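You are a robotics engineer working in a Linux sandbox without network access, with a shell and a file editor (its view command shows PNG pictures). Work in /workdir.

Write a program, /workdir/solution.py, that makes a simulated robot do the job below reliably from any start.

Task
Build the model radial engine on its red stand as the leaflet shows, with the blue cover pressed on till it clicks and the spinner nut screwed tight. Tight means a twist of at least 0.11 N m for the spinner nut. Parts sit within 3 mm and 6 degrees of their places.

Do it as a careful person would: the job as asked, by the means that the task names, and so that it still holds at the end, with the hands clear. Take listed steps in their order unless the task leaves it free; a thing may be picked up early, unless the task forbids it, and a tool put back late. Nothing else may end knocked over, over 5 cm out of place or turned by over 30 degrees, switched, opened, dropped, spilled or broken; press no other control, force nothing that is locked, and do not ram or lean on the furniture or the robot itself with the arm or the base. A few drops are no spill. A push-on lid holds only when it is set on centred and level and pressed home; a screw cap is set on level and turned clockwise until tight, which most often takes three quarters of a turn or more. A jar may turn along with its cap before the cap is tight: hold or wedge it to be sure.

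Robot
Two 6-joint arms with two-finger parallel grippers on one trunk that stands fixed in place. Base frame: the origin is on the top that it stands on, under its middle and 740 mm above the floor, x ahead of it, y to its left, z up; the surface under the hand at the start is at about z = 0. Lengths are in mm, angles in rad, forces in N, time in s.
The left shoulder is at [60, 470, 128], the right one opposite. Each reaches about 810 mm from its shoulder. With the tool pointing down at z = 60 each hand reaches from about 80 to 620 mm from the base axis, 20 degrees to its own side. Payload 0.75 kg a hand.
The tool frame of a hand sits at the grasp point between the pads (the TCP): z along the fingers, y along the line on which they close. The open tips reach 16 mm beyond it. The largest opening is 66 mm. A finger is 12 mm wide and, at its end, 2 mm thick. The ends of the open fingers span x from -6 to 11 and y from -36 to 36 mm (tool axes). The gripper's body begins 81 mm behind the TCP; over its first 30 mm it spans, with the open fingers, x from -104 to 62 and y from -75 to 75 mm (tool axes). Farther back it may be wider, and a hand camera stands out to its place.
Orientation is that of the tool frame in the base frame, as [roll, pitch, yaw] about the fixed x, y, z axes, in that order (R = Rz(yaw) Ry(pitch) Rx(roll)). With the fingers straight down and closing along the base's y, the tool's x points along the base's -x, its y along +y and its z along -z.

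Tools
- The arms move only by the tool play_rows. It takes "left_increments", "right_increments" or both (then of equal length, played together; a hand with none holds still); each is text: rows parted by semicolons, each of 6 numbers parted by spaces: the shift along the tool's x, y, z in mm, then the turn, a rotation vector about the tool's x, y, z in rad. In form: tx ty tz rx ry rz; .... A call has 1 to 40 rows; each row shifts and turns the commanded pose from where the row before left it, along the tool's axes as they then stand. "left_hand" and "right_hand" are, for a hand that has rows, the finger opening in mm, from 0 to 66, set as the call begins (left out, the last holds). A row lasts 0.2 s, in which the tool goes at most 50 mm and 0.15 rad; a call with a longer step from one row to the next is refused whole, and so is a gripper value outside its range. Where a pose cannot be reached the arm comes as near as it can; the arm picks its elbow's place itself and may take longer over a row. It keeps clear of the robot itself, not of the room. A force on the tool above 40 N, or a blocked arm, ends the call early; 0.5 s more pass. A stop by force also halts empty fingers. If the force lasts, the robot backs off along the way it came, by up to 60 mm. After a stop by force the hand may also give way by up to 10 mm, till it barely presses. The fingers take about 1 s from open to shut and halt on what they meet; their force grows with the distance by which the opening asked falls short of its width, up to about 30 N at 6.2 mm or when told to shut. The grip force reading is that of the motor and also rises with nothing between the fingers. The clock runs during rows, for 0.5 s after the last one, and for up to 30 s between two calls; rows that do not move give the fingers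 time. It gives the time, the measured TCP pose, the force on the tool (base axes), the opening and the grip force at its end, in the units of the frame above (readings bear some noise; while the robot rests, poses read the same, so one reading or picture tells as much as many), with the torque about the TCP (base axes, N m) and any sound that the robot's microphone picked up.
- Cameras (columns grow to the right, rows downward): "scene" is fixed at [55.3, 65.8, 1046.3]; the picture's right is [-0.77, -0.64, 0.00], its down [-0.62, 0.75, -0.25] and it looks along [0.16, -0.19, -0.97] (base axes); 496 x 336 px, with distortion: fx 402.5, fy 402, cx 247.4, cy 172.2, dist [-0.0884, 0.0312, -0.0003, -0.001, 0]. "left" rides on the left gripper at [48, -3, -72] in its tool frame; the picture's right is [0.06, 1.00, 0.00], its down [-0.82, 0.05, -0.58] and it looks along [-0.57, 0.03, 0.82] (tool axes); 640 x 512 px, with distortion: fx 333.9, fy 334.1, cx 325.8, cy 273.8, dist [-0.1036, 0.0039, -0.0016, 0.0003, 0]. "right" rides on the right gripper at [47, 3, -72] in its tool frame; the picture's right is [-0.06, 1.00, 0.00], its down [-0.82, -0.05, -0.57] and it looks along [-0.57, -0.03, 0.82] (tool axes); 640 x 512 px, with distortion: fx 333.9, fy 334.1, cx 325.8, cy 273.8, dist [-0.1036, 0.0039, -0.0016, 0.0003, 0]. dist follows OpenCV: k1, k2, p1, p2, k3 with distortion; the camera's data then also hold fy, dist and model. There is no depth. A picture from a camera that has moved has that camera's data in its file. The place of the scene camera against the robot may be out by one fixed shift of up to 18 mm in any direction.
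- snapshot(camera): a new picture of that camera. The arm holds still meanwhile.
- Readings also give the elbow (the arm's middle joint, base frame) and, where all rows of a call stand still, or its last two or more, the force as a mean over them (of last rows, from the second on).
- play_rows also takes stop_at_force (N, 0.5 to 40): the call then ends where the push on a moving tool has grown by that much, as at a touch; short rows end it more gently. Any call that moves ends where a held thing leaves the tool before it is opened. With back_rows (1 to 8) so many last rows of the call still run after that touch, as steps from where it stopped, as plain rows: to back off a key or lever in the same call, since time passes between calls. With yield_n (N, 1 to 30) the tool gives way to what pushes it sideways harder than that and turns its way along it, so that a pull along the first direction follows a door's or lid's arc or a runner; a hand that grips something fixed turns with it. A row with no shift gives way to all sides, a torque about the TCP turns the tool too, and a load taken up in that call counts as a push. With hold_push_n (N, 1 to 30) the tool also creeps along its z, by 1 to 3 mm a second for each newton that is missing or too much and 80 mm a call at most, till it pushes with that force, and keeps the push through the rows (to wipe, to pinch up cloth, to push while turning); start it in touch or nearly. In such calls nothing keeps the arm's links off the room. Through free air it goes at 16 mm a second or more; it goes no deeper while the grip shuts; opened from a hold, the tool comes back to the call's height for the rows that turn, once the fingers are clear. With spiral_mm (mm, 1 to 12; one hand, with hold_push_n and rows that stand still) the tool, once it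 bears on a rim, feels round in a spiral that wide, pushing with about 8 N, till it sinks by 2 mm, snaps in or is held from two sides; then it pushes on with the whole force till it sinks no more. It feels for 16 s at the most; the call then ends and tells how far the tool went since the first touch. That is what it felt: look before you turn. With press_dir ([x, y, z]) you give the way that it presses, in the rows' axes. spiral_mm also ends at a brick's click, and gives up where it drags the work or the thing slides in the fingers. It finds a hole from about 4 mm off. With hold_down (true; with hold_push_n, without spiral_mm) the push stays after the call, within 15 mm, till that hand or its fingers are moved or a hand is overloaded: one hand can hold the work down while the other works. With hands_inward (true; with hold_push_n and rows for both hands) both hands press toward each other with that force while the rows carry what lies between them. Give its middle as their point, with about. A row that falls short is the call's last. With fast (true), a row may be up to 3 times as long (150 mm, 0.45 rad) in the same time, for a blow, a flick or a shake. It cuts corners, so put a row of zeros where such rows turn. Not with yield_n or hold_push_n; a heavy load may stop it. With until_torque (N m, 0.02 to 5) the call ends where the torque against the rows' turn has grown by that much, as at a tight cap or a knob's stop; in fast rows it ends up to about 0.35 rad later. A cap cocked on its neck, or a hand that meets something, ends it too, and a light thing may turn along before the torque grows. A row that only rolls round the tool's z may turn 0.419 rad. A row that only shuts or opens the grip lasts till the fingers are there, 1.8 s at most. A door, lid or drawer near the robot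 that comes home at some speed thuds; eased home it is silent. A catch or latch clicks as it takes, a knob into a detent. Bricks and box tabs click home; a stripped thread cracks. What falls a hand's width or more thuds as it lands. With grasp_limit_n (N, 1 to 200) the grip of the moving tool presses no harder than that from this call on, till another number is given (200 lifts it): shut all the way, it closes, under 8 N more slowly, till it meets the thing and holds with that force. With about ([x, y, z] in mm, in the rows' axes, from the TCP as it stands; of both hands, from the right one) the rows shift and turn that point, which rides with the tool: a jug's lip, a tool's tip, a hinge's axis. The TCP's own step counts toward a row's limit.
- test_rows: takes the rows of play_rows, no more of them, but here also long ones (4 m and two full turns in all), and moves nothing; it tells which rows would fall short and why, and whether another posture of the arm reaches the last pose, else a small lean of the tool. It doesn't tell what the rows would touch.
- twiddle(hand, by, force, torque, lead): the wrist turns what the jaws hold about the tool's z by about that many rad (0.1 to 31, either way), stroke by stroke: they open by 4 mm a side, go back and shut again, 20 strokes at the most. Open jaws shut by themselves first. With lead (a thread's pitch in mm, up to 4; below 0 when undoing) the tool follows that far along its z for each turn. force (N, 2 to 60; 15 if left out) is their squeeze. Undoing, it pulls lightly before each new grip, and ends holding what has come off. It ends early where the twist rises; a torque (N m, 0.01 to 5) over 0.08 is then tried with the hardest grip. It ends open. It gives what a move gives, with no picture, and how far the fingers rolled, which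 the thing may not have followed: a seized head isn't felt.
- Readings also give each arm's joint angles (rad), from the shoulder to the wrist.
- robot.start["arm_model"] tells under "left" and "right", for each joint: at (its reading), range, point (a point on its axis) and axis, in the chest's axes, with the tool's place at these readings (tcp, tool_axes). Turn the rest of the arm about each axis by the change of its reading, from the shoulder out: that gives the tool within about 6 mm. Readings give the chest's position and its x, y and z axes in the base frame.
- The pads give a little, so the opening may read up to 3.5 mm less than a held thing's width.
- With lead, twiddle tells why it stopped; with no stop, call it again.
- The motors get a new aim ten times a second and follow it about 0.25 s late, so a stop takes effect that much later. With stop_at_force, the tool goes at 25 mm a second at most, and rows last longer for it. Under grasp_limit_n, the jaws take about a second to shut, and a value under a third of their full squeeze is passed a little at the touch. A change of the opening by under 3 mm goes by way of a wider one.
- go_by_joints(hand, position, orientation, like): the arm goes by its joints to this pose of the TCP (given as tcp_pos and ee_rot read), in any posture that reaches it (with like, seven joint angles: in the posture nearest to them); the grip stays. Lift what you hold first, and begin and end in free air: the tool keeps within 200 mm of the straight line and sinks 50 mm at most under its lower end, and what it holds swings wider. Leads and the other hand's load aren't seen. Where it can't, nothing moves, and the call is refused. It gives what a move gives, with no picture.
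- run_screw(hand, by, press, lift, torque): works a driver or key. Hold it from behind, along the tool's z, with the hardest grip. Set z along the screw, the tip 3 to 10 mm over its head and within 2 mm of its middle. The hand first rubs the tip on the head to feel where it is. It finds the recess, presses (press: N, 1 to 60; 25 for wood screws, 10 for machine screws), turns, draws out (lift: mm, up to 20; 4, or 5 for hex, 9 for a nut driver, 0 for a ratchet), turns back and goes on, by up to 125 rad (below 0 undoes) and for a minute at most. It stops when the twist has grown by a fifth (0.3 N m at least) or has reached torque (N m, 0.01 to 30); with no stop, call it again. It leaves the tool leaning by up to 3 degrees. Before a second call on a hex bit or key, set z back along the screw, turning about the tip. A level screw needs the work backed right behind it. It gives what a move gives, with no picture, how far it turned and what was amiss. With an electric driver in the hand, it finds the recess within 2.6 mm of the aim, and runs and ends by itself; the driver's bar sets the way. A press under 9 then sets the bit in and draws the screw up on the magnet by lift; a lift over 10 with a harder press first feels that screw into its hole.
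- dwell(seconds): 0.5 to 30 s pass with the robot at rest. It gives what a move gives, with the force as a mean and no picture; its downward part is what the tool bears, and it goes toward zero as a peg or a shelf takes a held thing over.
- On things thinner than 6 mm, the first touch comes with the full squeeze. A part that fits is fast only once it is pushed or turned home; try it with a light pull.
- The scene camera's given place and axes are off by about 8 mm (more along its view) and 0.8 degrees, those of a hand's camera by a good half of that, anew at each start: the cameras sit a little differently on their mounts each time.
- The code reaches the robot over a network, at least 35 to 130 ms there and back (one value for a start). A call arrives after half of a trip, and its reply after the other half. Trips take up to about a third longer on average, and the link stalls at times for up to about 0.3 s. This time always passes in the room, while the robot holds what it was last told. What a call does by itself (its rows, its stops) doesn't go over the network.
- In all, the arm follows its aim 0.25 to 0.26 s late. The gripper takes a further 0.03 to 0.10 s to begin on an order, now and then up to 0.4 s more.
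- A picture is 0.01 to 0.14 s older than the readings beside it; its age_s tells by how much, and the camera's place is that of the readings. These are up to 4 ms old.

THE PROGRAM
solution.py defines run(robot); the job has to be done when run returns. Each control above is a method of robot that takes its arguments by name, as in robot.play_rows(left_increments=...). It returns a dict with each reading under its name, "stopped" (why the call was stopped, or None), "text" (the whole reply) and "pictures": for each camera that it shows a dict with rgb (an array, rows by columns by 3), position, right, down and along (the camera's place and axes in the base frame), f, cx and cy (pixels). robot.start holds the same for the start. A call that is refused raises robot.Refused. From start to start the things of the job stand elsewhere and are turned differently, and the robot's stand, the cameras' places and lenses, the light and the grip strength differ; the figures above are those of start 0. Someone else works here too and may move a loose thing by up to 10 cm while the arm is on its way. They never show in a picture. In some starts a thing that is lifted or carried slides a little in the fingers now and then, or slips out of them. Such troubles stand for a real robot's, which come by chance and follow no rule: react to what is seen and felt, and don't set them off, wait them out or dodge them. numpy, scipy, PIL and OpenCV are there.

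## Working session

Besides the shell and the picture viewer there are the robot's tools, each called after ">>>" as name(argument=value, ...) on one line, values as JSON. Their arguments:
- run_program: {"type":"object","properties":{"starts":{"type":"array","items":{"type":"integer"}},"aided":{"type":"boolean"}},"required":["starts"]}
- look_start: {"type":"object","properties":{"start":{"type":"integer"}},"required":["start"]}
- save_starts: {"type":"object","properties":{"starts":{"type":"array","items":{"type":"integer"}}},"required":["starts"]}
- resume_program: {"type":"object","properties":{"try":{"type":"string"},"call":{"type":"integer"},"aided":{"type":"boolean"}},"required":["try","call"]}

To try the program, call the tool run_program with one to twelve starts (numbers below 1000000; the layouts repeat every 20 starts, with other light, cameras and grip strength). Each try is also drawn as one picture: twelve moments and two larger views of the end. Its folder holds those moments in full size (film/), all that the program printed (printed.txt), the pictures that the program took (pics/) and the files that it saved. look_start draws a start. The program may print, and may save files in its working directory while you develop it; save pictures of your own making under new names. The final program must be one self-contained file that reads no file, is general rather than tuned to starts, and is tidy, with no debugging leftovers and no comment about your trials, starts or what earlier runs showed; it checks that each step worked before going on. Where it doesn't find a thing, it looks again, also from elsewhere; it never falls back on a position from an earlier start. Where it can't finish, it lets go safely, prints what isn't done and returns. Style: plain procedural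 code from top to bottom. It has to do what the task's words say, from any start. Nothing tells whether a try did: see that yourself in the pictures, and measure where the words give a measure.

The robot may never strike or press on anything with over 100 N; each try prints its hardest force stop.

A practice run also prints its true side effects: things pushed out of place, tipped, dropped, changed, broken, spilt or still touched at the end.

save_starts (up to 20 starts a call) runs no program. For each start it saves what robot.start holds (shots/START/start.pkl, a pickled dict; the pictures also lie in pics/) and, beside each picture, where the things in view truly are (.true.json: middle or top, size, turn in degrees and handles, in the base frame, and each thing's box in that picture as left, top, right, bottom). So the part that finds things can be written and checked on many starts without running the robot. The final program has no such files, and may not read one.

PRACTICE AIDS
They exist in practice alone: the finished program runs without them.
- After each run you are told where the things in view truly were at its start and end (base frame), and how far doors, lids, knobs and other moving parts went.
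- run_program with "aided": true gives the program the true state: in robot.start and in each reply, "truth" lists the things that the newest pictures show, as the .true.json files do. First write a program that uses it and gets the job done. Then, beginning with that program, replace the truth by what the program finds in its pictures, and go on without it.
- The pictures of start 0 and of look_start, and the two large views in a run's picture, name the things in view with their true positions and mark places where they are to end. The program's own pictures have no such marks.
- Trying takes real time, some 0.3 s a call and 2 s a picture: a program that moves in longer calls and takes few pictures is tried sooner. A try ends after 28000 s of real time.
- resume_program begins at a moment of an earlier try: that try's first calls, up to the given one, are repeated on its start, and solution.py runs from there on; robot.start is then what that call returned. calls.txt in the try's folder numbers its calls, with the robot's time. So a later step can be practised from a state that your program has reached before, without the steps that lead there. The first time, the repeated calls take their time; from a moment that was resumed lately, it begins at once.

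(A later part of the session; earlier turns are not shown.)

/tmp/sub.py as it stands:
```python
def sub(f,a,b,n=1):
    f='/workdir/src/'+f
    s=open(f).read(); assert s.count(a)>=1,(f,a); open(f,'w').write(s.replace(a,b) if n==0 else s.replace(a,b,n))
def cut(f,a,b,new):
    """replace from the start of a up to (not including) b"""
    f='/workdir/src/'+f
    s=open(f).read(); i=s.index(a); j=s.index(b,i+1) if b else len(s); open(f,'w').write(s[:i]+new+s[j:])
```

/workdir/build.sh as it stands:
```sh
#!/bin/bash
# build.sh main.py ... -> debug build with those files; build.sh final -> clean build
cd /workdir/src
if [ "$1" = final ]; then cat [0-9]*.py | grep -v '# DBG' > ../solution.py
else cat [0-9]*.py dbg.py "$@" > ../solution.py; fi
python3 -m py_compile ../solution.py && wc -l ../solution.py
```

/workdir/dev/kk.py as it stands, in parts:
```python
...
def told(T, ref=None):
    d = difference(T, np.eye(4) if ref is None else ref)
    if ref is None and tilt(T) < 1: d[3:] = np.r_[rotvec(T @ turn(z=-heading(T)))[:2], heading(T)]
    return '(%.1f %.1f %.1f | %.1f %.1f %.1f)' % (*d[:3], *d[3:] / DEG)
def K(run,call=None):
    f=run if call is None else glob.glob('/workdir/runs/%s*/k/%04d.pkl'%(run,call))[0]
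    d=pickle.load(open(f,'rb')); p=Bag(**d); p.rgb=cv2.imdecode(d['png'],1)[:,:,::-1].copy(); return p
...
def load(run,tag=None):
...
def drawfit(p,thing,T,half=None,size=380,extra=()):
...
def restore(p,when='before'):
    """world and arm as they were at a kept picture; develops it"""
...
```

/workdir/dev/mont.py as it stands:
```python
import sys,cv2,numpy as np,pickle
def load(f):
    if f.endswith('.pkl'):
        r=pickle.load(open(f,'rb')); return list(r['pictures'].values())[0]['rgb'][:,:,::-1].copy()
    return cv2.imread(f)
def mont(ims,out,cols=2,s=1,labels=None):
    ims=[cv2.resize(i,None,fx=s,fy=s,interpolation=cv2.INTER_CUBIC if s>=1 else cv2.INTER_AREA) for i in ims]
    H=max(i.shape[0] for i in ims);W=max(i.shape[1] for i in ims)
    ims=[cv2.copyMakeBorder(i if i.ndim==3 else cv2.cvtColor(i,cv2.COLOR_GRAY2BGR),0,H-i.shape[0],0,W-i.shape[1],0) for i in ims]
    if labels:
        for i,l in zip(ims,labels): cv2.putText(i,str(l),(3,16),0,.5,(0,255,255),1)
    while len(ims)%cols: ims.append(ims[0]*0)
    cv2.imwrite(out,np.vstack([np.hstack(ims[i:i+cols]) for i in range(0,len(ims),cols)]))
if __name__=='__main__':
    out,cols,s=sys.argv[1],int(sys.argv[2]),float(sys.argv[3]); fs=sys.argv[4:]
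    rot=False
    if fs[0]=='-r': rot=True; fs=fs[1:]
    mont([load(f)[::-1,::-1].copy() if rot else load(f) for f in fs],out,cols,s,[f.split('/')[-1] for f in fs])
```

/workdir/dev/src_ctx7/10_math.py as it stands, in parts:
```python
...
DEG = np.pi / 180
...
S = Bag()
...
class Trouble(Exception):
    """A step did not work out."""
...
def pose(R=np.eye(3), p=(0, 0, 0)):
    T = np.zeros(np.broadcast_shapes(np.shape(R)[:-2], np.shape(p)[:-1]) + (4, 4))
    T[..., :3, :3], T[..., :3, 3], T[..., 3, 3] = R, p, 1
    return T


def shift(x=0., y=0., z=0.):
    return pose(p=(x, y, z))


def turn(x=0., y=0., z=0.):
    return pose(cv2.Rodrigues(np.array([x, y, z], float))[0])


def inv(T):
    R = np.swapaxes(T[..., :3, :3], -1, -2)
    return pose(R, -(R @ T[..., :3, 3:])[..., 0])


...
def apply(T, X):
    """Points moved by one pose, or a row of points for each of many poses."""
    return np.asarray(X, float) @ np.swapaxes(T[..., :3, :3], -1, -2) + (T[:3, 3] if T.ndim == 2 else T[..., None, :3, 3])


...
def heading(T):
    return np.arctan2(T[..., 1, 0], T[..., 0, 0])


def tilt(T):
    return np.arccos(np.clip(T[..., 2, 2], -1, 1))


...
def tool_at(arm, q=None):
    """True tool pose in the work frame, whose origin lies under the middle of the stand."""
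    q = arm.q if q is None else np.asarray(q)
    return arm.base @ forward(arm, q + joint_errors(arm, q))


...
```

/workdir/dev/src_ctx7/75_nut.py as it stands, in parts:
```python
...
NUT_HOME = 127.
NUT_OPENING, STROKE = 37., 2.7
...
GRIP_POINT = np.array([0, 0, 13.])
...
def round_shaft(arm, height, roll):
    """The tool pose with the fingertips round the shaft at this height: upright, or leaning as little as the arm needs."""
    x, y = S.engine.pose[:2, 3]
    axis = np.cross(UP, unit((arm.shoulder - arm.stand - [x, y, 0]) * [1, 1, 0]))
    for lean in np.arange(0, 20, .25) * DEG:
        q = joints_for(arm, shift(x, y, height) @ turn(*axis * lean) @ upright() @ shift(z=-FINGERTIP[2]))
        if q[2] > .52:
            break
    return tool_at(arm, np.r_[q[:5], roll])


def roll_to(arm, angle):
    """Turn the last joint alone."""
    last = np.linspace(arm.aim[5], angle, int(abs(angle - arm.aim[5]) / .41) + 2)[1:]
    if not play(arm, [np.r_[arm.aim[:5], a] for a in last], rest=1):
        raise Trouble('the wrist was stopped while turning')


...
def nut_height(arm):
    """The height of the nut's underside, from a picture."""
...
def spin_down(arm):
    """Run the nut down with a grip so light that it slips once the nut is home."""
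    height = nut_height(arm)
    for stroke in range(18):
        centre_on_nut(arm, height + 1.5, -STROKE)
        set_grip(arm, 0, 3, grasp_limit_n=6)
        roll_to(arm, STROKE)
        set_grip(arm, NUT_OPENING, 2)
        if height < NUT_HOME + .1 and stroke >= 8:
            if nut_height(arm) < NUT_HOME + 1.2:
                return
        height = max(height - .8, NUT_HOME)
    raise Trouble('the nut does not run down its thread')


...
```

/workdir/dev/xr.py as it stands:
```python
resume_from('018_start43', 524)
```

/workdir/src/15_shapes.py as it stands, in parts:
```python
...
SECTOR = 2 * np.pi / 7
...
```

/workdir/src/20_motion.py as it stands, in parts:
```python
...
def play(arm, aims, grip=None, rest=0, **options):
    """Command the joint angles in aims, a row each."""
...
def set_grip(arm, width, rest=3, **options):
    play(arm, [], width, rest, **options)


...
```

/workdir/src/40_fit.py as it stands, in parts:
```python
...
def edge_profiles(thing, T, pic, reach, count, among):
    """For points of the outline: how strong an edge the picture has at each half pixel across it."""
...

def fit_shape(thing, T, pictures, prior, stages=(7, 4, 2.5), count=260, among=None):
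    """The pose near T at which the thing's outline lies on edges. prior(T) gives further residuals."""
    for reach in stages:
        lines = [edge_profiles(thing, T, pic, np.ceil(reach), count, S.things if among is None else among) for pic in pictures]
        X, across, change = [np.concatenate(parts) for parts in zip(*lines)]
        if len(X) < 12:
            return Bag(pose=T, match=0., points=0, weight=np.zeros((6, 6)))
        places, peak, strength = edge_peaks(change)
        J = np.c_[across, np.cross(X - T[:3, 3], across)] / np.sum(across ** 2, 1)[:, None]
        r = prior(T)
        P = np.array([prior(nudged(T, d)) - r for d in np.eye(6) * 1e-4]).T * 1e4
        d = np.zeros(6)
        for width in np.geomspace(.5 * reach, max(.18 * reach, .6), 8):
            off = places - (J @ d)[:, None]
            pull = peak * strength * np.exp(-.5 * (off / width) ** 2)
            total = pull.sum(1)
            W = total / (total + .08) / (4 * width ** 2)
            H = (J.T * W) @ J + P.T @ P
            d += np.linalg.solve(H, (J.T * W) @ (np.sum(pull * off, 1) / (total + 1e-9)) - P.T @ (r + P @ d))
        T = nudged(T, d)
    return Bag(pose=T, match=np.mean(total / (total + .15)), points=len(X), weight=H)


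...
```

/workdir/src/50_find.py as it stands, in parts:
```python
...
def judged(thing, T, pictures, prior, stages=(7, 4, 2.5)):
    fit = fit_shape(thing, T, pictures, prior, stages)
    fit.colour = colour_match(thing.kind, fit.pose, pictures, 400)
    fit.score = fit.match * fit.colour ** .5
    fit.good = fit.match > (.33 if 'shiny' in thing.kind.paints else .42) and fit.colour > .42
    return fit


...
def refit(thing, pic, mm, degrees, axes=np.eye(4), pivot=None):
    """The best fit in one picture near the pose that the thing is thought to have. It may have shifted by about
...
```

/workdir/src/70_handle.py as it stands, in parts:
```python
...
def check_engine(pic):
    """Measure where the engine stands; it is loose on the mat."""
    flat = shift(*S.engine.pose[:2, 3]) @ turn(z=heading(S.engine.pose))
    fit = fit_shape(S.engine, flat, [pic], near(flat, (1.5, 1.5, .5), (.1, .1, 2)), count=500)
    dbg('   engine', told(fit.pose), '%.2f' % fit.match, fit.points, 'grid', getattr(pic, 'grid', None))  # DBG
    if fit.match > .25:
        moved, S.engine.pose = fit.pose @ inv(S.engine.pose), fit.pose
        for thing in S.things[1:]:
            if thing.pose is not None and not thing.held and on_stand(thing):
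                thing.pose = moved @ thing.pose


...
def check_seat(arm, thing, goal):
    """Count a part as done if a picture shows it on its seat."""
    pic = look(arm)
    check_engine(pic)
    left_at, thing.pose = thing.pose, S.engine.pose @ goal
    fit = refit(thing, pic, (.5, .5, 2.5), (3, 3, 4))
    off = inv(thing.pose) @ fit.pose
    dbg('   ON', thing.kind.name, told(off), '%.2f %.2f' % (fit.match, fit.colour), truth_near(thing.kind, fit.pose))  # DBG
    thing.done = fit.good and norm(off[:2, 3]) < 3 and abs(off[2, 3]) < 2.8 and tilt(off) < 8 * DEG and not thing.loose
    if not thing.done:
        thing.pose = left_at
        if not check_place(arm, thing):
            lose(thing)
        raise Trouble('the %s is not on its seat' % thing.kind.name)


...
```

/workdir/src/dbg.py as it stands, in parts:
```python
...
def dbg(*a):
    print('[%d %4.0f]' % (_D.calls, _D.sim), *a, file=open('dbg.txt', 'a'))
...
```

```bash
cd /workdir; cat > /tmp/g.py <<'E'
exec(open('/workdir/dev/kk.py').read())
log,aims=pickle.load(open('/workdir/runs/019_start43/log.pkl','rb'))
p=K('019',561); arm=restore(p)
for i,(c,t,a,ctl,tag,q,F,w,sq) in enumerate([l for l in log if l[2]==p.arm]):
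    if c>=550:
        T=tool_at(arm,q); am=aims[c-524][0 if a=='left' else 1]
        print(c,'%.0f'%t,ctl[:4],apply(T,GRIP_POINT),'tilt %.1f'%((np.pi-tilt(T))/DEG),'q',q,'lag',((q-am)*1e3).round(),w,sq,F[5])
E
./py /tmp/g.py; grep "^\[583" runs/019_start43/dbg.txt
```

```text
551 844 play [  0.6   -0.43 175.02] tilt 7.0 q [ 0.94  0.76  0.52  0.09  1.76 -0.  ] lag [ 2. 14.  9. -2.  1. -5.] 36.7 0.0 -0.01
552 845 dwel [  0.79  -0.54 175.02] tilt 7.0 q [ 0.94  0.76  0.52  0.09  1.76 -0.  ] lag [ 1. 16.  5. -2.  4. -3.] 36.7 0.1 0.04
554 846 play [ -1.69  -2.6  154.74] tilt 3.9 q [ 0.94  0.79  0.53  0.09  1.78 -0.  ] lag [-3. 10.  5. -1.  3. -1.] 36.7 0.1 -0.01
555 847 play [ -1.9   -2.29 154.63] tilt 3.9 q [0.94 0.79 0.53 0.09 1.78 0.  ] lag [-3. 11.  3. -1.  3.  0.] 36.7 0.0 0.04
556 848 go_b [ -0.19  -0.41 156.35] tilt 4.8 q [0.94 0.79 0.53 0.09 1.76 0.  ] lag [-0. 49. 13. -1.  1.  2.] 36.7 0.0 -0.04
557 849 go_b [ -0.28  -0.54 159.07] tilt 5.0 q [0.94 0.79 0.53 0.09 1.76 0.  ] lag [-1. 49.  5. -3. -0.  2.] 36.7 0.1 0.0
558 850 go_b [ -1.04  -0.28 157.18] tilt 4.8 q [ 0.94  0.79  0.53  0.09  1.76 -0.  ] lag [ 0. 30. 10. -2. -3.  1.] 36.7 0.1 -0.01
559 852 play [ -0.88  -0.55 137.46] tilt 2.8 q [0.94 0.81 0.55 0.09 1.76 0.  ] lag [-0.  4. 11.  1. -3.  2.] 36.7 0.0 0.01
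560 852 dwel [ -0.78  -0.55 137.36] tilt 2.8 q [0.94 0.81 0.55 0.09 1.76 0.  ] lag [-0.  5. 10.  1. -3.  2.] 36.7 0.0 -0.07
562 855 play [ -0.44  -0.85 135.14] tilt 2.4 q [ 0.94  0.83  0.53  0.09  1.77 -2.69] lag [-0. 16. -4. -2.  8.  7.] 36.7 0.2 -0.08
563 856 go_b [  0.26   1.28 139.16] tilt 3.2 q [ 0.94  0.83  0.52  0.09  1.77 -2.7 ] lag [-0. 54. -6.  3. 10.  5.] 36.7 0.1 -0.09
564 857 go_b [  0.33  -1.09 138.36] tilt 2.7 q [ 0.94  0.83  0.52  0.08  1.77 -2.7 ] lag [  0.   2.  12.  -2. -10.  -5.] 36.7 0.1 -0.02
565 857 go_b [ -0.41  -1.68 135.05] tilt 2.3 q [ 0.94  0.82  0.54  0.09  1.76 -2.7 ] lag [ -1.  24.  26.  -2. -11.   1.] 36.7 0.0 0.0
566 858 go_b [ -0.29  -1.36 135.17] tilt 2.4 q [ 0.94  0.82  0.54  0.09  1.76 -2.7 ] lag [ 0. 28.  9. -6.  8.  2.] 36.7 0.0 0.04
567 859 go_b [  0.02  -0.04 137.51] tilt 2.9 q [ 0.94  0.82  0.53  0.09  1.76 -2.7 ] lag [ 1. 29. -2. -1. 12.  2.] 36.7 0.1 0.01
568 860 go_b [ -1.05  -1.95 133.81] tilt 2.0 q [ 0.94  0.82  0.54  0.09  1.77 -2.7 ] lag [-1. 30. 16.  0. -7.  1.] 36.7 0.0 -0.03
569 860 go_b [  0.75   0.72 132.69] tilt 2.9 q [ 0.94  0.82  0.55  0.09  1.74 -2.7 ] lag [-0. 24. 19. -1. -7.  2.] 36.7 0.0 0.02
570 861 go_b [ -0.83  -1.08 129.58] tilt 2.1 q [ 0.94  0.82  0.56  0.09  1.75 -2.7 ] lag [-0. 30. 15.  0. -9.  0.] 36.7 0.0 0.0
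571 862 go_b [ -0.33  -0.18 131.28] tilt 2.4 q [ 0.94  0.82  0.55  0.09  1.75 -2.7 ] lag [-1. 28.  2.  0.  9.  1.] 36.7 0.1 0.03
572 864 play [  0.2    0.37 131.52] tilt 2.6 q [ 0.94  0.82  0.55  0.09  1.75 -2.7 ] lag [-1. 27.  3. -0.  4.  3.] 25.1 6.9 -0.01
573 868 play [  0.06   0.55 131.49] tilt 2.7 q [0.94 0.82 0.55 0.09 1.74 2.69] lag [ 1. 27.  4. -5.  3. -5.] 25.4 7.3 0.01
574 869 play [ -0.19   0.87 131.53] tilt 2.7 q [0.94 0.82 0.55 0.09 1.75 2.7 ] lag [ 1. 29.  1. -2.  5. -2.] 37.3 0.0 0.08
575 872 play [  0.34   0.88 127.03] tilt 2.5 q [ 0.94  0.82  0.56  0.09  1.73 -2.7 ] lag [ 1. 29. 15. -3. -7.  4.] 37.3 0.0 -0.03
576 873 go_b [ -1.05  -1.13 135.27] tilt 2.7 q [ 0.94  0.81  0.56  0.09  1.75 -2.7 ] lag [-1. 54.  7.  4. -3.  3.] 37.3 0.0 -0.03
577 874 go_b [  0.47  -1.45 138.32] tilt 3.2 q [ 0.94  0.81  0.56  0.08  1.75 -2.7 ] lag [-1. 52.  6. -1.  9.  1.] 37.3 0.0 0.09
578 875 go_b [  0.43   1.18 137.46] tilt 3.6 q [ 0.94  0.81  0.56  0.09  1.74 -2.7 ] lag [ 1.  5.  6. -4.  3.  5.] 37.3 0.1 -0.05
579 876 go_b [ -0.69  -0.95 137.44] tilt 3.0 q [ 0.94  0.81  0.56  0.09  1.74 -2.7 ] lag [-0. 25. 14.  2. -8.  0.] 37.3 0.1 -0.01
580 876 go_b [  0.34   0.67 142.11] tilt 3.8 q [ 0.94  0.81  0.55  0.09  1.75 -2.7 ] lag [-0. 29. -7. -1. 11.  2.] 37.3 0.2 0.05
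581 877 go_b [ -0.73  -0.71 138.71] tilt 3.1 q [ 0.94  0.81  0.55  0.09  1.75 -2.7 ] lag [ -0.  31.  14.   0. -11.   2.] 37.3 0.0 -0.03
582 879 play [ -1.3   -1.7  145.58] tilt 3.3 q [ 0.94  0.8   0.54  0.09  1.76 -2.7 ] lag [ 0. 25.  2. -2.  3.  2.] 23.5 3.6 0.02
583 881 play [  0.09  -0.49 146.07] tilt 4.0 q [ 0.94  0.8   0.55  0.09  1.75 -0.69] lag [0. 0. 0. 0. 0. 0.] 21.6 4.7 0.01
584 882 play [ -0.    -0.39 146.29] tilt 4.0 q [ 0.94  0.8   0.55  0.09  1.75 -0.7 ] lag [  1.   0.  -1.  -1.   1. -11.] 28.4 0.1 -0.03
585 885 play [-11.11 -16.03 188.35] tilt 1.5 q [ 0.94  0.88  0.24  0.09  2.02 -0.71] lag [ -0.  21. -48.  -0.  22. -11.] 28.4 0.0 -0.04
586 886 play [-11.25 -15.9  188.45] tilt 1.5 q [ 0.94  0.88  0.23  0.09  2.02 -0.71] lag [ -0.  26. -58.  -0.  27. -11.] 28.4 0.0 0.02
587 886 go_b [-16.73 -23.96 158.99] tilt 4.7 q [ 0.94  0.89  0.33  0.09  2.03 -0.71] lag [ 1. 33. -7. -3.  4. -0.] 28.4 0.1 0.04
588 890 play [-120.55 -416.18  249.02] tilt 5.6 q [ 0.31 -0.54  1.96 -0.    1.71  0.  ] lag [ 3. 17.  0.  1.  6. -8.] 65.9 0.1 0.04
[583  881]    reply play_rows stopped in row 7 (right hand): the held thing left the tool; the commanded pose is now the measured one {'stopped in row 7 (right hand)': 'the held thing left the tool; the commanded pose is now the measured one'}
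[583  881] GIVEN UP the wrist was stopped while turning
```

```bash
cd /workdir; cat > /tmp/g.py <<'E'
exec(open('/workdir/dev/kk.py').read())
rows=[]
for run,off in (('017_start60',0),('017_start48',0),('017_start43',0),('019_start43',524)):
    try: log,aims=pickle.load(open('/workdir/runs/%s/log.pkl'%run,'rb'))
    except Exception as e: print(run,e); continue
    for k,a in enumerate(('left','right')):
        L=[l for l in log if l[2]==a]
        for p,n in zip(L,L[1:]):
            if n[3]!='go_by_joints' or n[0]-off>=len(aims): continue
            aim=aims[n[0]-off][k]; prev=aims[n[0]-off-1][k]
            lag0=p[5]-aim   # lag if nothing moved
            if abs(lag0[2]-.007)<.003 and abs(n[5]-p[5]).max()<.05: rows.append((n[5][2],*(n[5]-p[5])[[1,2,4]]*1e3,(aim-prev)[4]*1e3,(aim-prev)[2]*1e3))
R=np.array(rows); print(len(R))
for lo,hi in ((.4,.57),(.57,.65),(.65,.75),(.75,.9),(.9,1.1),(1.1,3)):
    r=R[(R[:,0]>lo)&(R[:,0]<=hi)]
    if len(r)>2: print(lo,hi,len(r),'rms dq2 %.1f'%np.sqrt(np.mean(r[:,2]**2)),'share>3: %.2f'%np.mean(abs(r[:,2])>3),'corr aim4 %.2f'%np.corrcoef(r[:,2],r[:,4])[0,1],'corr aim2 %.2f'%np.corrcoef(r[:,2],r[:,5])[0,1])
print(R[R[:,0]<.57].round(2))
E
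./py /tmp/g.py
```

```text
017_start43 [Errno 2] No such file or directory: '/workdir/runs/017_start43/log.pkl'
261
0.4 0.57 18 rms dq2 8.6 share>3: 0.72 corr aim4 0.26 corr aim2 -0.01
0.65 0.75 3 rms dq2 2.1 share>3: 0.00 corr aim4 0.67 corr aim2 -0.73
0.75 0.9 48 rms dq2 2.4 share>3: 0.17 corr aim4 0.51 corr aim2 -0.50
0.9 1.1 19 rms dq2 2.1 share>3: 0.21 corr aim4 -0.18 corr aim2 -0.51
1.1 3 173 rms dq2 1.1 share>3: 0.03 corr aim4 -0.02 corr aim2 -0.45
[[  0.53  -5.15   4.68 -15.63 -12.79  -4.48]
 [  0.53  -3.15  -3.15   2.33   3.35   4.68]
 [  0.53   1.96   2.53  -0.33   2.33  -3.15]
 [  0.52   0.58 -14.34  -0.15  -1.91 -11.68]
 [  0.52  -1.38   5.06   5.48  25.41 -13.2 ]
 [  0.54  -4.11  18.88  -9.15  -8.48   5.06]
 [  0.54  -0.37   0.33  -1.8  -20.71  17.48]
 [  0.53   1.17  -9.95   1.08  -3.49   0.33]
 [  0.54   2.09   8.21   4.55  24.4   -9.95]
 [  0.55  -3.64  11.18 -23.28 -23.33   8.21]
 [  0.56   2.02   6.27   6.66   8.59  11.04]
 [  0.55   0.3   -6.17  -0.31 -18.42   6.27]
 [  0.56 -13.78  -1.84  12.57   9.32   6.88]
 [  0.56  -4.27  -2.03  -1.52 -14.41  -1.84]
 [  0.56   2.94  -2.32  -8.28  -1.4   -2.03]
 [  0.56  -3.16   5.65   7.04  18.07  -2.32]
 [  0.55   0.12 -15.56   2.02 -17.06   5.65]
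 [  0.55   2.23   6.83   3.5   24.94 -14.68]]
```

```bash
cd /workdir/src; python3 - <<'E'
exec(open('/tmp/sub.py').read())
sub('75_nut.py',"if q[2] > .52:","if q[2] > .76:")
sub('75_nut.py','''    if not play(arm, [np.r_[arm.aim[:5], a] for a in last], rest=1):
        raise Trouble('the wrist was stopped while turning')
''','''    return play(arm, [np.r_[arm.aim[:5], a] for a in last], rest=1)
''')
sub('75_nut.py','''        set_grip(arm, NUT_OPENING, 2)
        if height < NUT_HOME''','''        dbg('   stroke', stroke, apply(tool_at(arm), GRIP_POINT), arm.width, arm.squeeze, arm.twist)  # DBG
        set_grip(arm, NUT_OPENING, 2)
        if stroke % 2: nut_height(arm)  # DBG
        if height < NUT_HOME''')
E
cd ..; echo "resume_from('019_start43', 550)" > dev/xr.py; ./build.sh ../dev/xr.py
```

```text
2049 ../solution.py
```

>>> resume_program(try="019_start43", call=550, aided=true)

```text
start 43: the program ran to its end; ended at 852 s after 5 calls; force stops 0; side effects: none; picture: runs/020_start43/film.png
truly, at the start (base frame, mm): exhaust ring middle [401.0, -196.0, 23.0], turned -90.0 degrees; finned cylinder middle [435.0, 140.0, 25.0], turned -15.0 degrees; finned cylinder middle [458.0, 333.0, 14.0], turned -87.0 degrees; finned cylinder middle [378.0, 246.0, 26.0], turned -134.0 degrees; finned cylinder middle [509.0, 267.0, 14.0], turned 12.0 degrees; finned cylinder middle [177.0, -31.0, 14.0], turned -100.0 degrees; finned cylinder middle [308.0, 168.0, 27.0], turned -35.0 degrees; finned cylinder middle [259.0, 310.0, 14.0], turned -123.0 degrees; ignition ring middle [289.0, -232.0, 23.0], turned -90.0 degrees; gear housing middle [161.0, -203.0, 9.0], turned 51.0 degrees; wooden propeller middle [188.0, 165.0, 13.0],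 turned -91.0 degrees; hub spacer middle [223.0, -128.0, 22.0], turned -90.0 degrees; blue cover middle [293.0, -136.0, 28.0], turned -90.0 degrees; spinner nut middle [223.0, -184.0, 30.0], turned -90.0 degrees; crankcase middle [373.0, 0.0, 73.0], turned -90.0 degrees; engine project board middle [335.0, 0.0, 13.0], turned -90.0 degrees
truly, at the end (base frame, mm): exhaust ring middle [373.0, 0.0, 38.0], turned 31.0 degrees; finned cylinder middle [407.0, -42.0, 59.0], turned -51.0 degrees; finned cylinder middle [362.0, 52.0, 59.0], turned 103.0 degrees; finned cylinder middle [427.0, 0.0, 59.0], turned 0.0 degrees; finned cylinder middle [325.0, 23.0, 59.0], turned 154.0 degrees; finned cylinder middle [325.0, -23.0, 59.0], turned -154.0 degrees; finned cylinder middle [406.0, 42.0, 59.0], turned 52.0 degrees; finned cylinder middle [361.0, -52.0, 59.0], turned -103.0 degrees; ignition ring middle [373.0, 1.0, 78.0], turned 28.0 degrees; gear housing middle [373.0, 1.0, 96.0], turned 144.0 degrees; wooden propeller middle [373.0, 1.0, 113.0], turned 111.0 degrees; hub spacer middle [373.0, 1.0, 123.0], turned 90.0 degrees; blue cover middle [373.0, 0.0, 77.0], turned 28.0 degrees; spinner nut middle [373.0, 0.0, 145.0], turned -98.0 degrees; red tape gun middle [369.0, -556.0, 29.0], turned 10.0 degrees; address label middle [360.0, -740.0, 75.0], turned -90.0 degrees
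Not done: the nut is not on the shaft
```

```bash
cd /workdir; cut -c1-150 runs/020_start43/dbg.txt | grep -v "lined up"
```

```text
[550    0] RESUMED tighten
[550    0] STATE tighten cpu 2
[553  847]    engine (1.6 2.4 0.1 | 0.0 0.0 -2.2) 0.44 135 grid [-0.02 -0.03  0.15  0.11 -0.02  0.03]
[553  847]    nut (0.5 -0.5 130.7 | 0.0 -0.0 -0.0) 0.41 0.90 T:-2 -2 +2 z145 y-98 t0 E0 0 0
[553  847] GIVEN UP the nut is not on the shaft
[555  852] END cpu 3
```

```bash
cd /workdir; cat > /tmp/g.py <<'E'
exec(open('/workdir/dev/kk.py').read())
ims=[]
p=K('020',553); arm=restore(p,'before'); print(told(S.engine.pose))
ims.append(drawfit(p,S.engine,S.engine.pose,half=190,size=630))
arm=restore(p,'after')
ims.append(drawfit(p,S.engine,S.engine.pose,half=190,size=630))
mont(ims,'/workdir/v/a.png',2,1,['before','after'])
E
./py /tmp/g.py
```

```text
(1.3 0.4 0.5 | 0.0 -0.1 -0.3)
```

View /workdir/v/a.png

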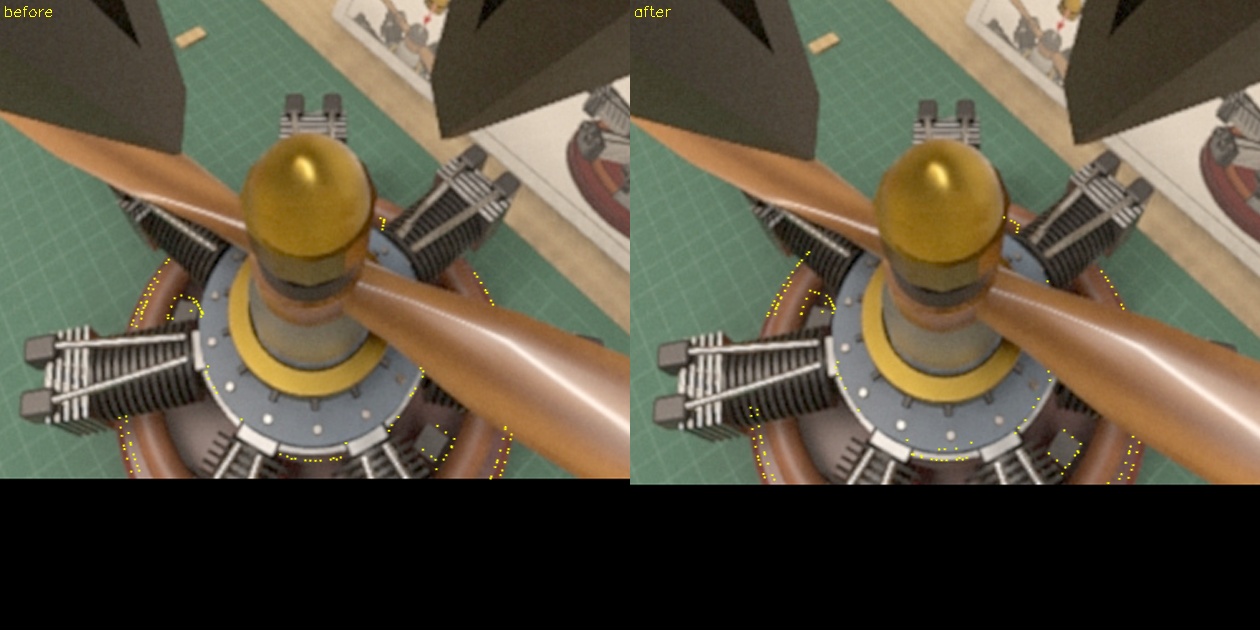

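```bash
cd /workdir/src; python3 - <<'E'
exec(open('/tmp/sub.py').read())
sub('40_fit.py','''def fit_shape(thing, T, pictures, prior, stages=(7, 4, 2.5), count=260, among=None):
    """The pose near T at which the thing's outline lies on edges. prior(T) gives further residuals."""
    for reach in stages:
        lines = [edge_profiles(thing, T, pic, np.ceil(reach), count, S.things if among is None else among) for pic in pictures]
''','''def fit_shape(thing, T, pictures, prior, stages=(7, 4, 2.5), count=260, among=None, riders=()):
    """The pose near T at which the outline of the thing, and of those that ride on it, lies on edges.
    prior(T) gives further residuals."""
    for reach in stages:
        shapes = [(thing, T, count)] + [(rider, T @ inv(thing.pose) @ rider.pose, count // 6) for rider in riders]
        lines = [edge_profiles(one, U, pic, np.ceil(reach), n, S.things if among is None else among)
                 for one, U, n in shapes for pic in pictures]
''')
sub('70_handle.py','''    """Measure where the engine stands; it is loose on the mat."""
''','''    """Measure where the engine stands; it is loose on the mat. Once the cover hides the crankcase, the parts on it help."""
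    names = ('cylinder', 'cover', 'housing', 'spacer') * S.parts['cover'][0].done
    riders = [thing for name in names for thing in S.parts[name] if thing.done]
''')
sub('70_handle.py',"(.1, .1, 2)), count=500)","(.1, .1, 2)), count=500, riders=riders)")
sub('70_handle.py','''    if not thing.done:
        thing.pose = left_at
''','''    if thing.done and len(thing.kind.turns) <= 2:
        thing.pose = fit.pose
    if not thing.done:
        thing.pose = left_at
''')
sub('50_find.py',"(.33 if 'shiny' in thing.kind.paints else .42)","(.33 if {'shiny', 'brass'} & set(thing.kind.paints) else .42)")
E
cd ..; cat > /tmp/g.py <<'E'
exec(open('/workdir/dev/kk.py').read())
import time
for run,cs in (('018',[464,471,478,492,499,524,539,555]),('019',[538,544,550,553,561]),('020',[553])):
  for c in cs:
    p=K(run,c); arm=restore(p,'after'); print(run,c,p.arm,told(S.engine.pose),end='')
    arm=restore(p,'before'); t0=time.time(); p.grid=None; check_engine(p)
print(time.time()-t0)
for t in S.parts['cylinder']:
    T=inv(S.engine.pose)@t.pose; k=round(heading(T)/SECTOR); print(told(inv(turn(z=k*SECTOR)@t.kind.seat)@T))
t=S.parts['nut'][0]; t.pose=S.engine.pose@shift(z=133); f=refit(t,p,(.4,.4,3),(1,1,1)); print(told(inv(S.engine.pose)@f.pose),f.match,f.colour)
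E
./py /tmp/g.py
```

```text
018 464 left (0.0 -0.4 0.5 | -0.1 0.1 -0.6)   engine (0.3 0.4 -0.0 | -0.0 0.1 -0.0) 0.40 845 grid None
018 471 left (0.1 0.5 0.9 | 0.0 0.1 -0.2)   engine (0.4 0.3 -0.1 | -0.0 0.1 -0.0) 0.49 570 grid None
018 478 left (0.1 0.7 0.6 | -0.0 0.1 0.2)   engine (0.2 0.5 0.3 | -0.0 0.1 0.0) 0.51 645 grid None
018 492 right (0.7 1.1 0.2 | 0.1 -0.1 -0.6)   engine (1.0 0.7 0.7 | 0.1 -0.2 0.2) 0.54 659 grid None
018 499 right (1.1 0.8 0.6 | 0.0 -0.1 -0.1)   engine (1.0 0.7 1.0 | 0.0 -0.2 0.2) 0.56 558 grid None
018 524 right (1.0 0.9 0.2 | 0.0 -0.1 0.0)   engine (1.0 0.7 0.9 | 0.1 -0.2 0.3) 0.57 801 grid None
018 539 right (1.1 0.5 1.2 | 0.0 -0.1 -0.1)   engine (1.1 0.5 0.8 | 0.1 -0.2 0.3) 0.50 801 grid None
018 555 right (1.6 0.9 -0.1 | 0.0 -0.1 -0.3)   engine (0.3 0.2 2.3 | 0.0 -0.0 0.2) 0.58 751 grid None
019 538 right (1.0 0.4 1.5 | 0.0 -0.1 -0.3)   engine (1.1 0.5 0.9 | 0.1 -0.2 0.3) 0.48 776 grid None
019 544 right (1.1 0.5 1.3 | 0.1 -0.1 -0.4)   engine (1.2 0.5 0.7 | 0.1 -0.2 0.3) 0.52 581 grid None
019 550 right (1.3 0.4 0.5 | 0.0 -0.1 -0.3)   engine (1.2 0.4 0.5 | 0.0 -0.2 0.3) 0.57 804 grid None
019 553 right (-0.2 0.2 1.2 | 0.1 0.0 0.3)   engine (0.1 -0.1 0.9 | -0.2 -0.0 0.0) 0.51 632 grid None
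019 561 right (-0.2 -0.4 0.9 | -0.1 0.1 0.0)   engine (0.1 -0.3 0.9 | -0.2 0.1 -0.1) 0.52 464 grid None
020 553 right (1.6 2.4 0.1 | 0.0 0.0 -2.2)   engine (0.3 0.1 0.8 | -0.1 -0.1 0.1) 0.51 571 grid None
0.2080702781677246
(-0.7 -0.4 0.4 | -1.1 3.8 -0.1)
(-0.1 -0.4 -1.4 | 1.6 3.0 -0.1)
(-0.2 -0.3 0.8 | -0.4 2.4 -0.2)
(-1.2 -0.5 0.2 | -0.5 1.6 -0.1)
(0.1 0.2 0.6 | 0.1 2.0 0.1)
(-0.1 0.2 0.2 | -0.5 2.8 -0.1)
(0.1 -0.1 1.9 | -0.1 2.7 0.1)
(0.1 -0.3 133.1 | 0.3 -0.1 -0.1) 0.5416094900276023 0.9017495294046243
```

```bash
cd /workdir; ./build.sh ../dev/xr.py
```

```text
2056 ../solution.py
```

>>> resume_program(try="019_start43", call=550, aided=true)

```text
start 43: the program ran to its end; ended at 1023 s after 120 calls; force stops 0; side effects: none; picture: runs/021_start43/film.png
truly, at the start (base frame, mm): exhaust ring middle [401.0, -196.0, 23.0], turned -90.0 degrees; finned cylinder middle [435.0, 140.0, 25.0], turned -15.0 degrees; finned cylinder middle [458.0, 333.0, 14.0], turned -87.0 degrees; finned cylinder middle [378.0, 246.0, 26.0], turned -134.0 degrees; finned cylinder middle [509.0, 267.0, 14.0], turned 12.0 degrees; finned cylinder middle [177.0, -31.0, 14.0], turned -100.0 degrees; finned cylinder middle [308.0, 168.0, 27.0], turned -35.0 degrees; finned cylinder middle [259.0, 310.0, 14.0], turned -123.0 degrees; ignition ring middle [289.0, -232.0, 23.0], turned -90.0 degrees; gear housing middle [161.0, -203.0, 9.0], turned 51.0 degrees; wooden propeller middle [188.0, 165.0, 13.0], turned -91.0 degrees; hub spacer middle [223.0, -128.0, 22.0], turned -90.0 degrees; blue cover middle [293.0, -136.0, 28.0], turned -90.0 degrees; spinner nut middle [223.0, -184.0, 30.0], turned -90.0 degrees; crankcase middle [373.0, 0.0,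 73.0], turned -90.0 degrees; engine project board middle [335.0, 0.0, 13.0], turned -90.0 degrees
truly, at the end (base frame, mm): exhaust ring middle [373.0, 0.0, 38.0], turned 31.0 degrees; finned cylinder middle [406.0, -42.0, 59.0], turned -52.0 degrees; finned cylinder middle [362.0, 53.0, 59.0], turned 103.0 degrees; finned cylinder middle [427.0, 0.0, 59.0], turned 0.0 degrees; finned cylinder middle [325.0, 24.0, 59.0], turned 154.0 degrees; finned cylinder middle [325.0, -23.0, 59.0], turned -154.0 degrees; finned cylinder middle [406.0, 42.0, 59.0], turned 51.0 degrees; finned cylinder middle [361.0, -52.0, 59.0], turned -103.0 degrees; ignition ring middle [373.0, 1.0, 78.0], turned 28.0 degrees; gear housing middle [373.0, 0.0, 96.0], turned 144.0 degrees; wooden propeller middle [373.0, 1.0, 113.0], turned 91.0 degrees; blue cover middle [373.0, 0.0, 77.0], turned 28.0 degrees; spinner nut middle [373.0, 0.0, 139.0], turned -114.0 degrees; red tape gun middle [369.0, -556.0, 29.0], turned 10.0 degrees; address label middle [360.0, -740.0, 75.0], turned -90.0 degrees; brown carton left top flap middle [215.0, -745.0, 9.0], turned to 0.0 degrees (shut 90.0, open 0.0)
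truly, parts that move: brown carton left top flap turns from 90 (shut) to 0 (open) degrees: 0 at the start, 0 to 0 on the way, 0 at the end
```

```bash
cd /workdir; cut -c1-150 runs/021_start43/dbg.txt | grep -v "lined up"
```

```text
[550    0] RESUMED tighten
[550    0] STATE tighten cpu 3
[553  847]    engine (0.3 0.3 0.9 | 0.0 -0.1 0.2) 0.51 574 grid [ 0.02  0.01  0.26  0.06 -0.08 -0.04]
[553  847]    nut (0.3 -0.2 132.9 | 0.3 -0.5 -0.1) 0.52 0.92 T:-0 +0 -1 z145 y-98 t0 E0 0 0
[559  854]    unsettled [-0.07 -0.87 -1.07 -0.3   0.2  -0.11]
[561  855]    centred [-0.54  0.08 -0.21 -0.08  0.15  0.07]
[564  858]    engine (0.2 0.0 0.7 | -0.2 -0.0 0.1) 0.47 468 grid [-0.08  0.13  0.05  0.09  0.    0.07]
[564  858]    nut (0.2 0.1 132.7 | 0.5 -0.9 0.3) 0.53 0.97 T:-0 -0 -0 z145 y-98 t0 E0 0 0
[566  861]    centred [-0.04  0.46  0.88 -0.19  0.13 -0.38]
[568  867]    stroke 0 [  0.19   0.6  139.57] 25.4 5.3 0.07
[574  875]    centred [ 0.16 -0.43 -1.13 -0.39  0.05  0.  ]
[576  881]    stroke 1 [  0.31   0.03 139.2 ] 25.4 5.3 0.09
[579  883]    engine (0.9 0.6 0.9 | 0.1 -0.2 0.2) 0.58 581 grid [ 0.25  0.32  0.3  -0.05  0.02  0.  ]
[579  883]    nut (0.4 -0.1 132.1 | 0.1 -0.0 0.0) 0.59 0.91 T:-1 -0 -1 z144 y23 t0 E0 0 0
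[584  890]    unsettled [ 0.02  0.82 -1.34  0.55  0.14 -0.1 ]
[586  892]    centred [-0.06 -0.19  1.53 -0.42 -0.13  0.11]
[588  898]    stroke 2 [  0.69   0.38 136.64] 25.7 5.3 0.09
[592  904]    centred [-0.14 -0.21 -1.39 -0.84  0.02  0.09]
[594  910]    stroke 3 [  0.42   0.04 134.04] 25.7 6.9 0.07
[597  912]    engine (0.9 0.6 0.8 | 0.1 -0.2 0.2) 0.57 530 grid [ 0.26  0.23  0.18 -0.05 -0.03  0.1 ]
[597  912]    nut (0.3 -0.2 130.1 | -0.1 0.2 -0.2) 0.53 0.94 T:-1 -0 -1 z142 y138 t0 E0 0 0
[599  917]    centred [ 0.02  0.51  0.68 -0.47 -0.04 -0.29]
[601  922]    stroke 4 [  0.74   0.24 136.33] 25.4 7.3 0.11
[608  931]    centred [ 0.2  -0.37 -0.15 -0.71 -0.02 -0.05]
[610  937]    stroke 5 [  0.87   0.17 134.16] 25.7 5.3 0.06
[613  939]    engine (0.9 0.6 0.9 | 0.1 -0.2 0.2) 0.56 573 grid [ 0.36  0.25  0.2  -0.06  0.02  0.05]
[613  939]    nut (0.3 -0.1 128.6 | -0.3 0.3 -0.0) 0.58 0.94 T:-1 -0 -2 z140 y-118 t0 E0 0 0
[617  945]    centred [ 0.29  0.19  4.05 -0.53 -0.31  0.21]
[619  949]    reply play_rows stopped in row 7 (right hand): the held thing left the tool; the commanded pose is now the measured one {'stopped in row
[619  949]    stroke 6 [ 14.32 -11.52 138.71] 12.4 1.4 0.07
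[625  955]    centred [-0.45 -0.14  0.21  0.01 -0.18 -0.28]
[627  961]    stroke 7 [  0.64   0.33 132.71] 25.9 5.1 0.1
[630  963]    engine (0.8 0.7 0.9 | 0.0 -0.2 0.2) 0.56 560 grid [ 0.35  0.27  0.14 -0.08  0.03  0.04]
[630  963]    nut (0.3 -0.1 128.0 | -0.1 -0.1 -0.0) 0.56 0.91 T:-1 -1 -1 z140 y-20 t0 E0 0 0
[632  968]    centred [-0.09 -0.35  0.07 -0.03 -0.3  -0.05]
[634  974]    stroke 8 [  0.59   0.77 133.14] 25.9 4.7 0.15
[637  976]    engine (0.8 0.8 0.8 | 0.1 -0.2 0.0) 0.56 579 grid [ 0.24  0.38  0.14 -0.11 -0.03  0.09]
[637  976]    nut (0.3 -0.1 127.9 | -0.2 -0.2 0.0) 0.58 0.93 T:-1 -1 -2 z139 y-114 t0 E0 0 0
[637  976] STATE wrench cpu 6
[642  982]    centred [-0.12  0.44  1.13  0.31 -0.31  0.01]
[645  985]    twist 0.23 [ -0.37  -0.81 145.17] 24.8 28.0 lag [  0.72  -9.21   8.97  -3.05 -11.2  -21.33]
[646  986]    twist 0.37 [ -0.66  -1.13 144.74] 25.1 28.6 lag [  0.51  -7.37   6.79  -2.13  -7.01 -25.89]
[647  987]    twist 0.28 [ -0.77  -0.93 144.42] 25.1 27.9 lag [  0.85  -4.55   2.6   -2.1   -3.69 -21.98]
[648  988]    twist 0.22 [ -0.96  -0.93 144.2 ] 25.4 27.9 lag [  1.05  -3.93   2.09  -1.86  -2.62 -21.41]
[649  989]    twist 0.26 [ -0.96  -0.93 144.01] 25.4 27.8 lag [  1.21  -3.94   2.75  -2.3   -3.19 -18.09]
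[650  990]    twist 0.19 [ -1.06  -0.93 143.91] 25.4 28.0 lag [  1.39  -4.21   3.55  -2.38  -3.62 -16.71]
[651  991]    twist 0.24 [ -1.06  -0.93 144.01] 25.1 28.0 lag [  1.29  -3.99   2.84  -2.1   -2.99 -17.49]
[656  997]    engine (0.1 -0.0 0.8 | -0.1 -0.1 -0.2) 0.53 561 grid [-0.35  0.25 -0.03  0.03 -0.13 -0.03]
[656  997]    nut (-0.0 -0.2 127.9 | 0.6 -0.1 0.1) 0.51 0.87 T:+0 +0 -2 z139 y-114 t0 E0 0 0
[656  997] STATE straighten cpu 7
[659 1001]    engine (0.7 0.3 -0.3 | 0.1 0.0 0.2) 0.44 765 grid [-0.18 -0.08  0.27 -0.01 -0.    0.08]
[659 1001]    propeller (-1.1 -0.2 108.6 | -1.3 -0.1 -69.2) 0.67 0.77 T:+0 -0 -1 z113 y111 t1 E0 0 0
[668 1018]    engine (0.6 0.4 -0.4 | 0.1 -0.1 -0.1) 0.45 738 grid [-0.04 -0.11  0.43  0.02 -0.01  0.05]
[668 1018]    propeller (-0.3 -0.2 108.8 | -1.1 -0.4 -88.7) 0.67 0.77 T:-0 +1 -1 z113 y91 t1 E0 0 0
[670 1023] END cpu 8
```

```bash
cd /workdir; cat > /tmp/g.py <<'E'
exec(open('/workdir/dev/kk.py').read())
log,aims=pickle.load(open('/workdir/runs/021_start43/log.pkl','rb'))
p=K('021',613); arm=restore(p)
for i,(c,t,a,ctl,tag,q,F,w,sq) in enumerate([l for l in log if l[2]==p.arm]):
    if 611<=c<=645:
        T=tool_at(arm,q); am=aims[c-550][0 if a=='left' else 1]
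        print(c,'%.0f'%t,ctl[:4],apply(T,GRIP_POINT),'tilt %.1f'%((np.pi-tilt(T))/DEG),'q',q[2:],'lag',((q-am)*1e3).round(),w,sq,F[5])
E
./py /tmp/g.py; grep "^\[619" runs/021_start43/dbg.txt
```

```text
611 938 play [  0.66   0.09 134.66] tilt 6.4 q [0.74 0.09 1.59 2.7 ] lag [ 0. 25.  9.  1.  2. -4.] 36.7 0.1 -0.01
612 939 dwel [  0.69   0.2  135.  ] tilt 6.5 q [0.74 0.08 1.59 2.7 ] lag [ 1. 25.  9. -1.  1. -3.] 36.7 0.1 -0.01
614 943 play [  1.4    0.53 134.11] tilt 6.6 q [ 0.75  0.08  1.59 -2.69] lag [ 0. 25. 12. -0. -5.  9.] 36.7 0.1 -0.06
615 944 go_b [  0.51   1.32 133.29] tilt 6.5 q [ 0.74  0.09  1.59 -2.7 ] lag [ 0.  6.  4. -2. -4.  4.] 36.7 0.1 -0.09
616 944 go_b [  0.75  -0.35 135.87] tilt 6.2 q [ 0.73  0.08  1.61 -2.7 ] lag [-0. 29. -1.  0.  7.  1.] 36.7 0.1 -0.05
617 945 go_b [  1.08   0.42 136.41] tilt 6.5 q [ 0.73  0.08  1.6  -2.7 ] lag [ 0. 27. 10. -1.  4.  0.] 36.7 0.1 0.0
618 947 play [  2.3    1.02 139.87] tilt 6.9 q [ 0.72  0.08  1.6  -2.7 ] lag [-1. 27. -2. -2.  8. -0.] 25.4 5.5 0.06
619 949 play [ 14.32 -11.52 138.71] tilt 6.2 q [ 0.72  0.06  1.62 -0.78] lag [0. 0. 0. 0. 0. 0.] 12.4 1.4 0.07
620 950 play [ 17.03 -12.81 138.84] tilt 6.5 q [ 0.73  0.06  1.61 -0.78] lag [-4. -3.  5. -5. -7. -6.] 37.0 0.0 0.04
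621 952 play [ 17.81  -8.23 140.89] tilt 7.5 q [ 0.72  0.06  1.6  -2.68] lag [ -1.   1.  -7.  -2. -17.  19.] 37.5 0.9 -0.27
622 953 go_b [  0.47   0.33 135.46] tilt 7.4 q [ 0.78  0.09  1.56 -2.7 ] lag [-1. 43. -3. -7. -2.  6.] 37.0 0.0 -0.1
623 954 go_b [  0.1    1.4  133.16] tilt 7.2 q [ 0.78  0.09  1.56 -2.7 ] lag [ 1.  4.  5.  2.  0. -5.] 37.0 0.1 0.08
624 955 go_b [  1.06   0.86 131.73] tilt 7.1 q [ 0.78  0.09  1.56 -2.69] lag [-0.  3. 10.  2. -6. -2.] 37.0 0.1 0.02
625 955 go_b [  0.32   0.2  131.78] tilt 6.9 q [ 0.78  0.09  1.56 -2.69] lag [ 0. 27.  6. -0. -3.  1.] 37.0 0.0 -0.04
626 957 play [  0.13   0.21 131.78] tilt 6.9 q [ 0.78  0.09  1.56 -2.69] lag [ 0. 26.  8. -0. -4.  2.] 25.7 6.4 0.05
627 961 play [  0.64   0.33 132.71] tilt 7.0 q [0.78 0.09 1.56 2.69] lag [ 0. 26.  5. -1. -3. -7.] 25.9 5.1 0.1
628 962 play [  0.11  -0.43 132.76] tilt 6.7 q [0.77 0.09 1.57 2.7 ] lag [-0. 27.  3.  0.  3. -2.] 36.7 0.1 0.01
629 963 dwel [  0.14  -0.42 132.99] tilt 6.8 q [0.78 0.09 1.57 2.7 ] lag [ 0. 26.  4. -1.  2. -1.] 36.7 0.1 -0.03
631 967 play [  0.14  -0.84 132.48] tilt 6.7 q [ 0.78  0.09  1.57 -2.7 ] lag [-0. 25.  7. -1.  1.  3.] 36.7 0.0 -0.02
632 968 go_b [  0.65   0.11 131.61] tilt 6.9 q [ 0.78  0.09  1.56 -2.7 ] lag [ 1. 27. 10. -2.  2. -1.] 36.7 0.0 0.0
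633 970 play [  0.54   0.34 131.9 ] tilt 7.0 q [ 0.78  0.09  1.56 -2.7 ] lag [ 1. 26. 11. -1. -0. -1.] 25.7 6.8 0.0
634 974 play [  0.63   0.8  133.2 ] tilt 7.2 q [0.78 0.09 1.56 2.69] lag [  0.  25.  10.   1.  -1. -12.] 25.9 4.7 0.15
635 975 play [  0.74   0.81 133.22] tilt 7.3 q [0.78 0.09 1.56 2.7 ] lag [ 0. 24. 10.  0. -2. -4.] 36.7 0.1 0.08
636 976 dwel [  0.74   0.81 133.22] tilt 7.3 q [0.78 0.09 1.56 2.7 ] lag [ 0. 24. 10.  0. -2. -4.] 36.7 0.1 0.08
638 978 play [  0.74   1.12 134.12] tilt 7.3 q [0.78 0.09 1.56 0.  ] lag [ 1. 25.  6.  0.  1.  3.] 36.7 0.1 -0.04
639 979 go_b [  1.04   0.65 132.01] tilt 7.1 q [0.78 0.09 1.56 0.  ] lag [-0.  3. 10.  2. -6. -1.] 36.7 0.0 0.03
640 980 go_b [  1.35   0.65 132.84] tilt 7.1 q [0.77 0.09 1.56 0.  ] lag [ 0. 28.  2. -3.  3.  1.] 36.7 0.1 -0.01
641 981 go_b [  0.33  -0.41 133.79] tilt 6.8 q [0.77 0.09 1.57 0.  ] lag [ 0. 25.  7. -6.  1.  0.] 36.7 0.0 -0.02
642 982 go_b [  0.61   1.   133.17] tilt 7.2 q [0.78 0.09 1.56 0.  ] lag [-0. 25. 13.  2. -5.  0.] 36.7 0.1 0.0
643 983 play [  0.82   0.66 133.39] tilt 7.1 q [0.77 0.09 1.57 0.  ] lag [-0. 27.  9.  0. -0.  1.] 24.8 28.4 -0.04
644 984 play [  0.75   0.69 133.32] tilt 7.2 q [0.78 0.09 1.56 0.  ] lag [  1.  -9.   6.  -3. -10.  -0.] 24.8 28.3 0.0
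645 985 play [  0.65   0.46 132.32] tilt 7.1 q [0.78 0.09 1.56 0.13] lag [  1.  -9.   9.  -3. -11. -21.] 24.8 28.0 0.23
[619  949]    reply play_rows stopped in row 7 (right hand): the held thing left the tool; the commanded pose is now the measured one {'stopped in row 7 (right hand)': 'the held thing left the tool; the commanded pose is now the measured one'}
[619  949]    stroke 6 [ 14.32 -11.52 138.71] 12.4 1.4 0.07
```

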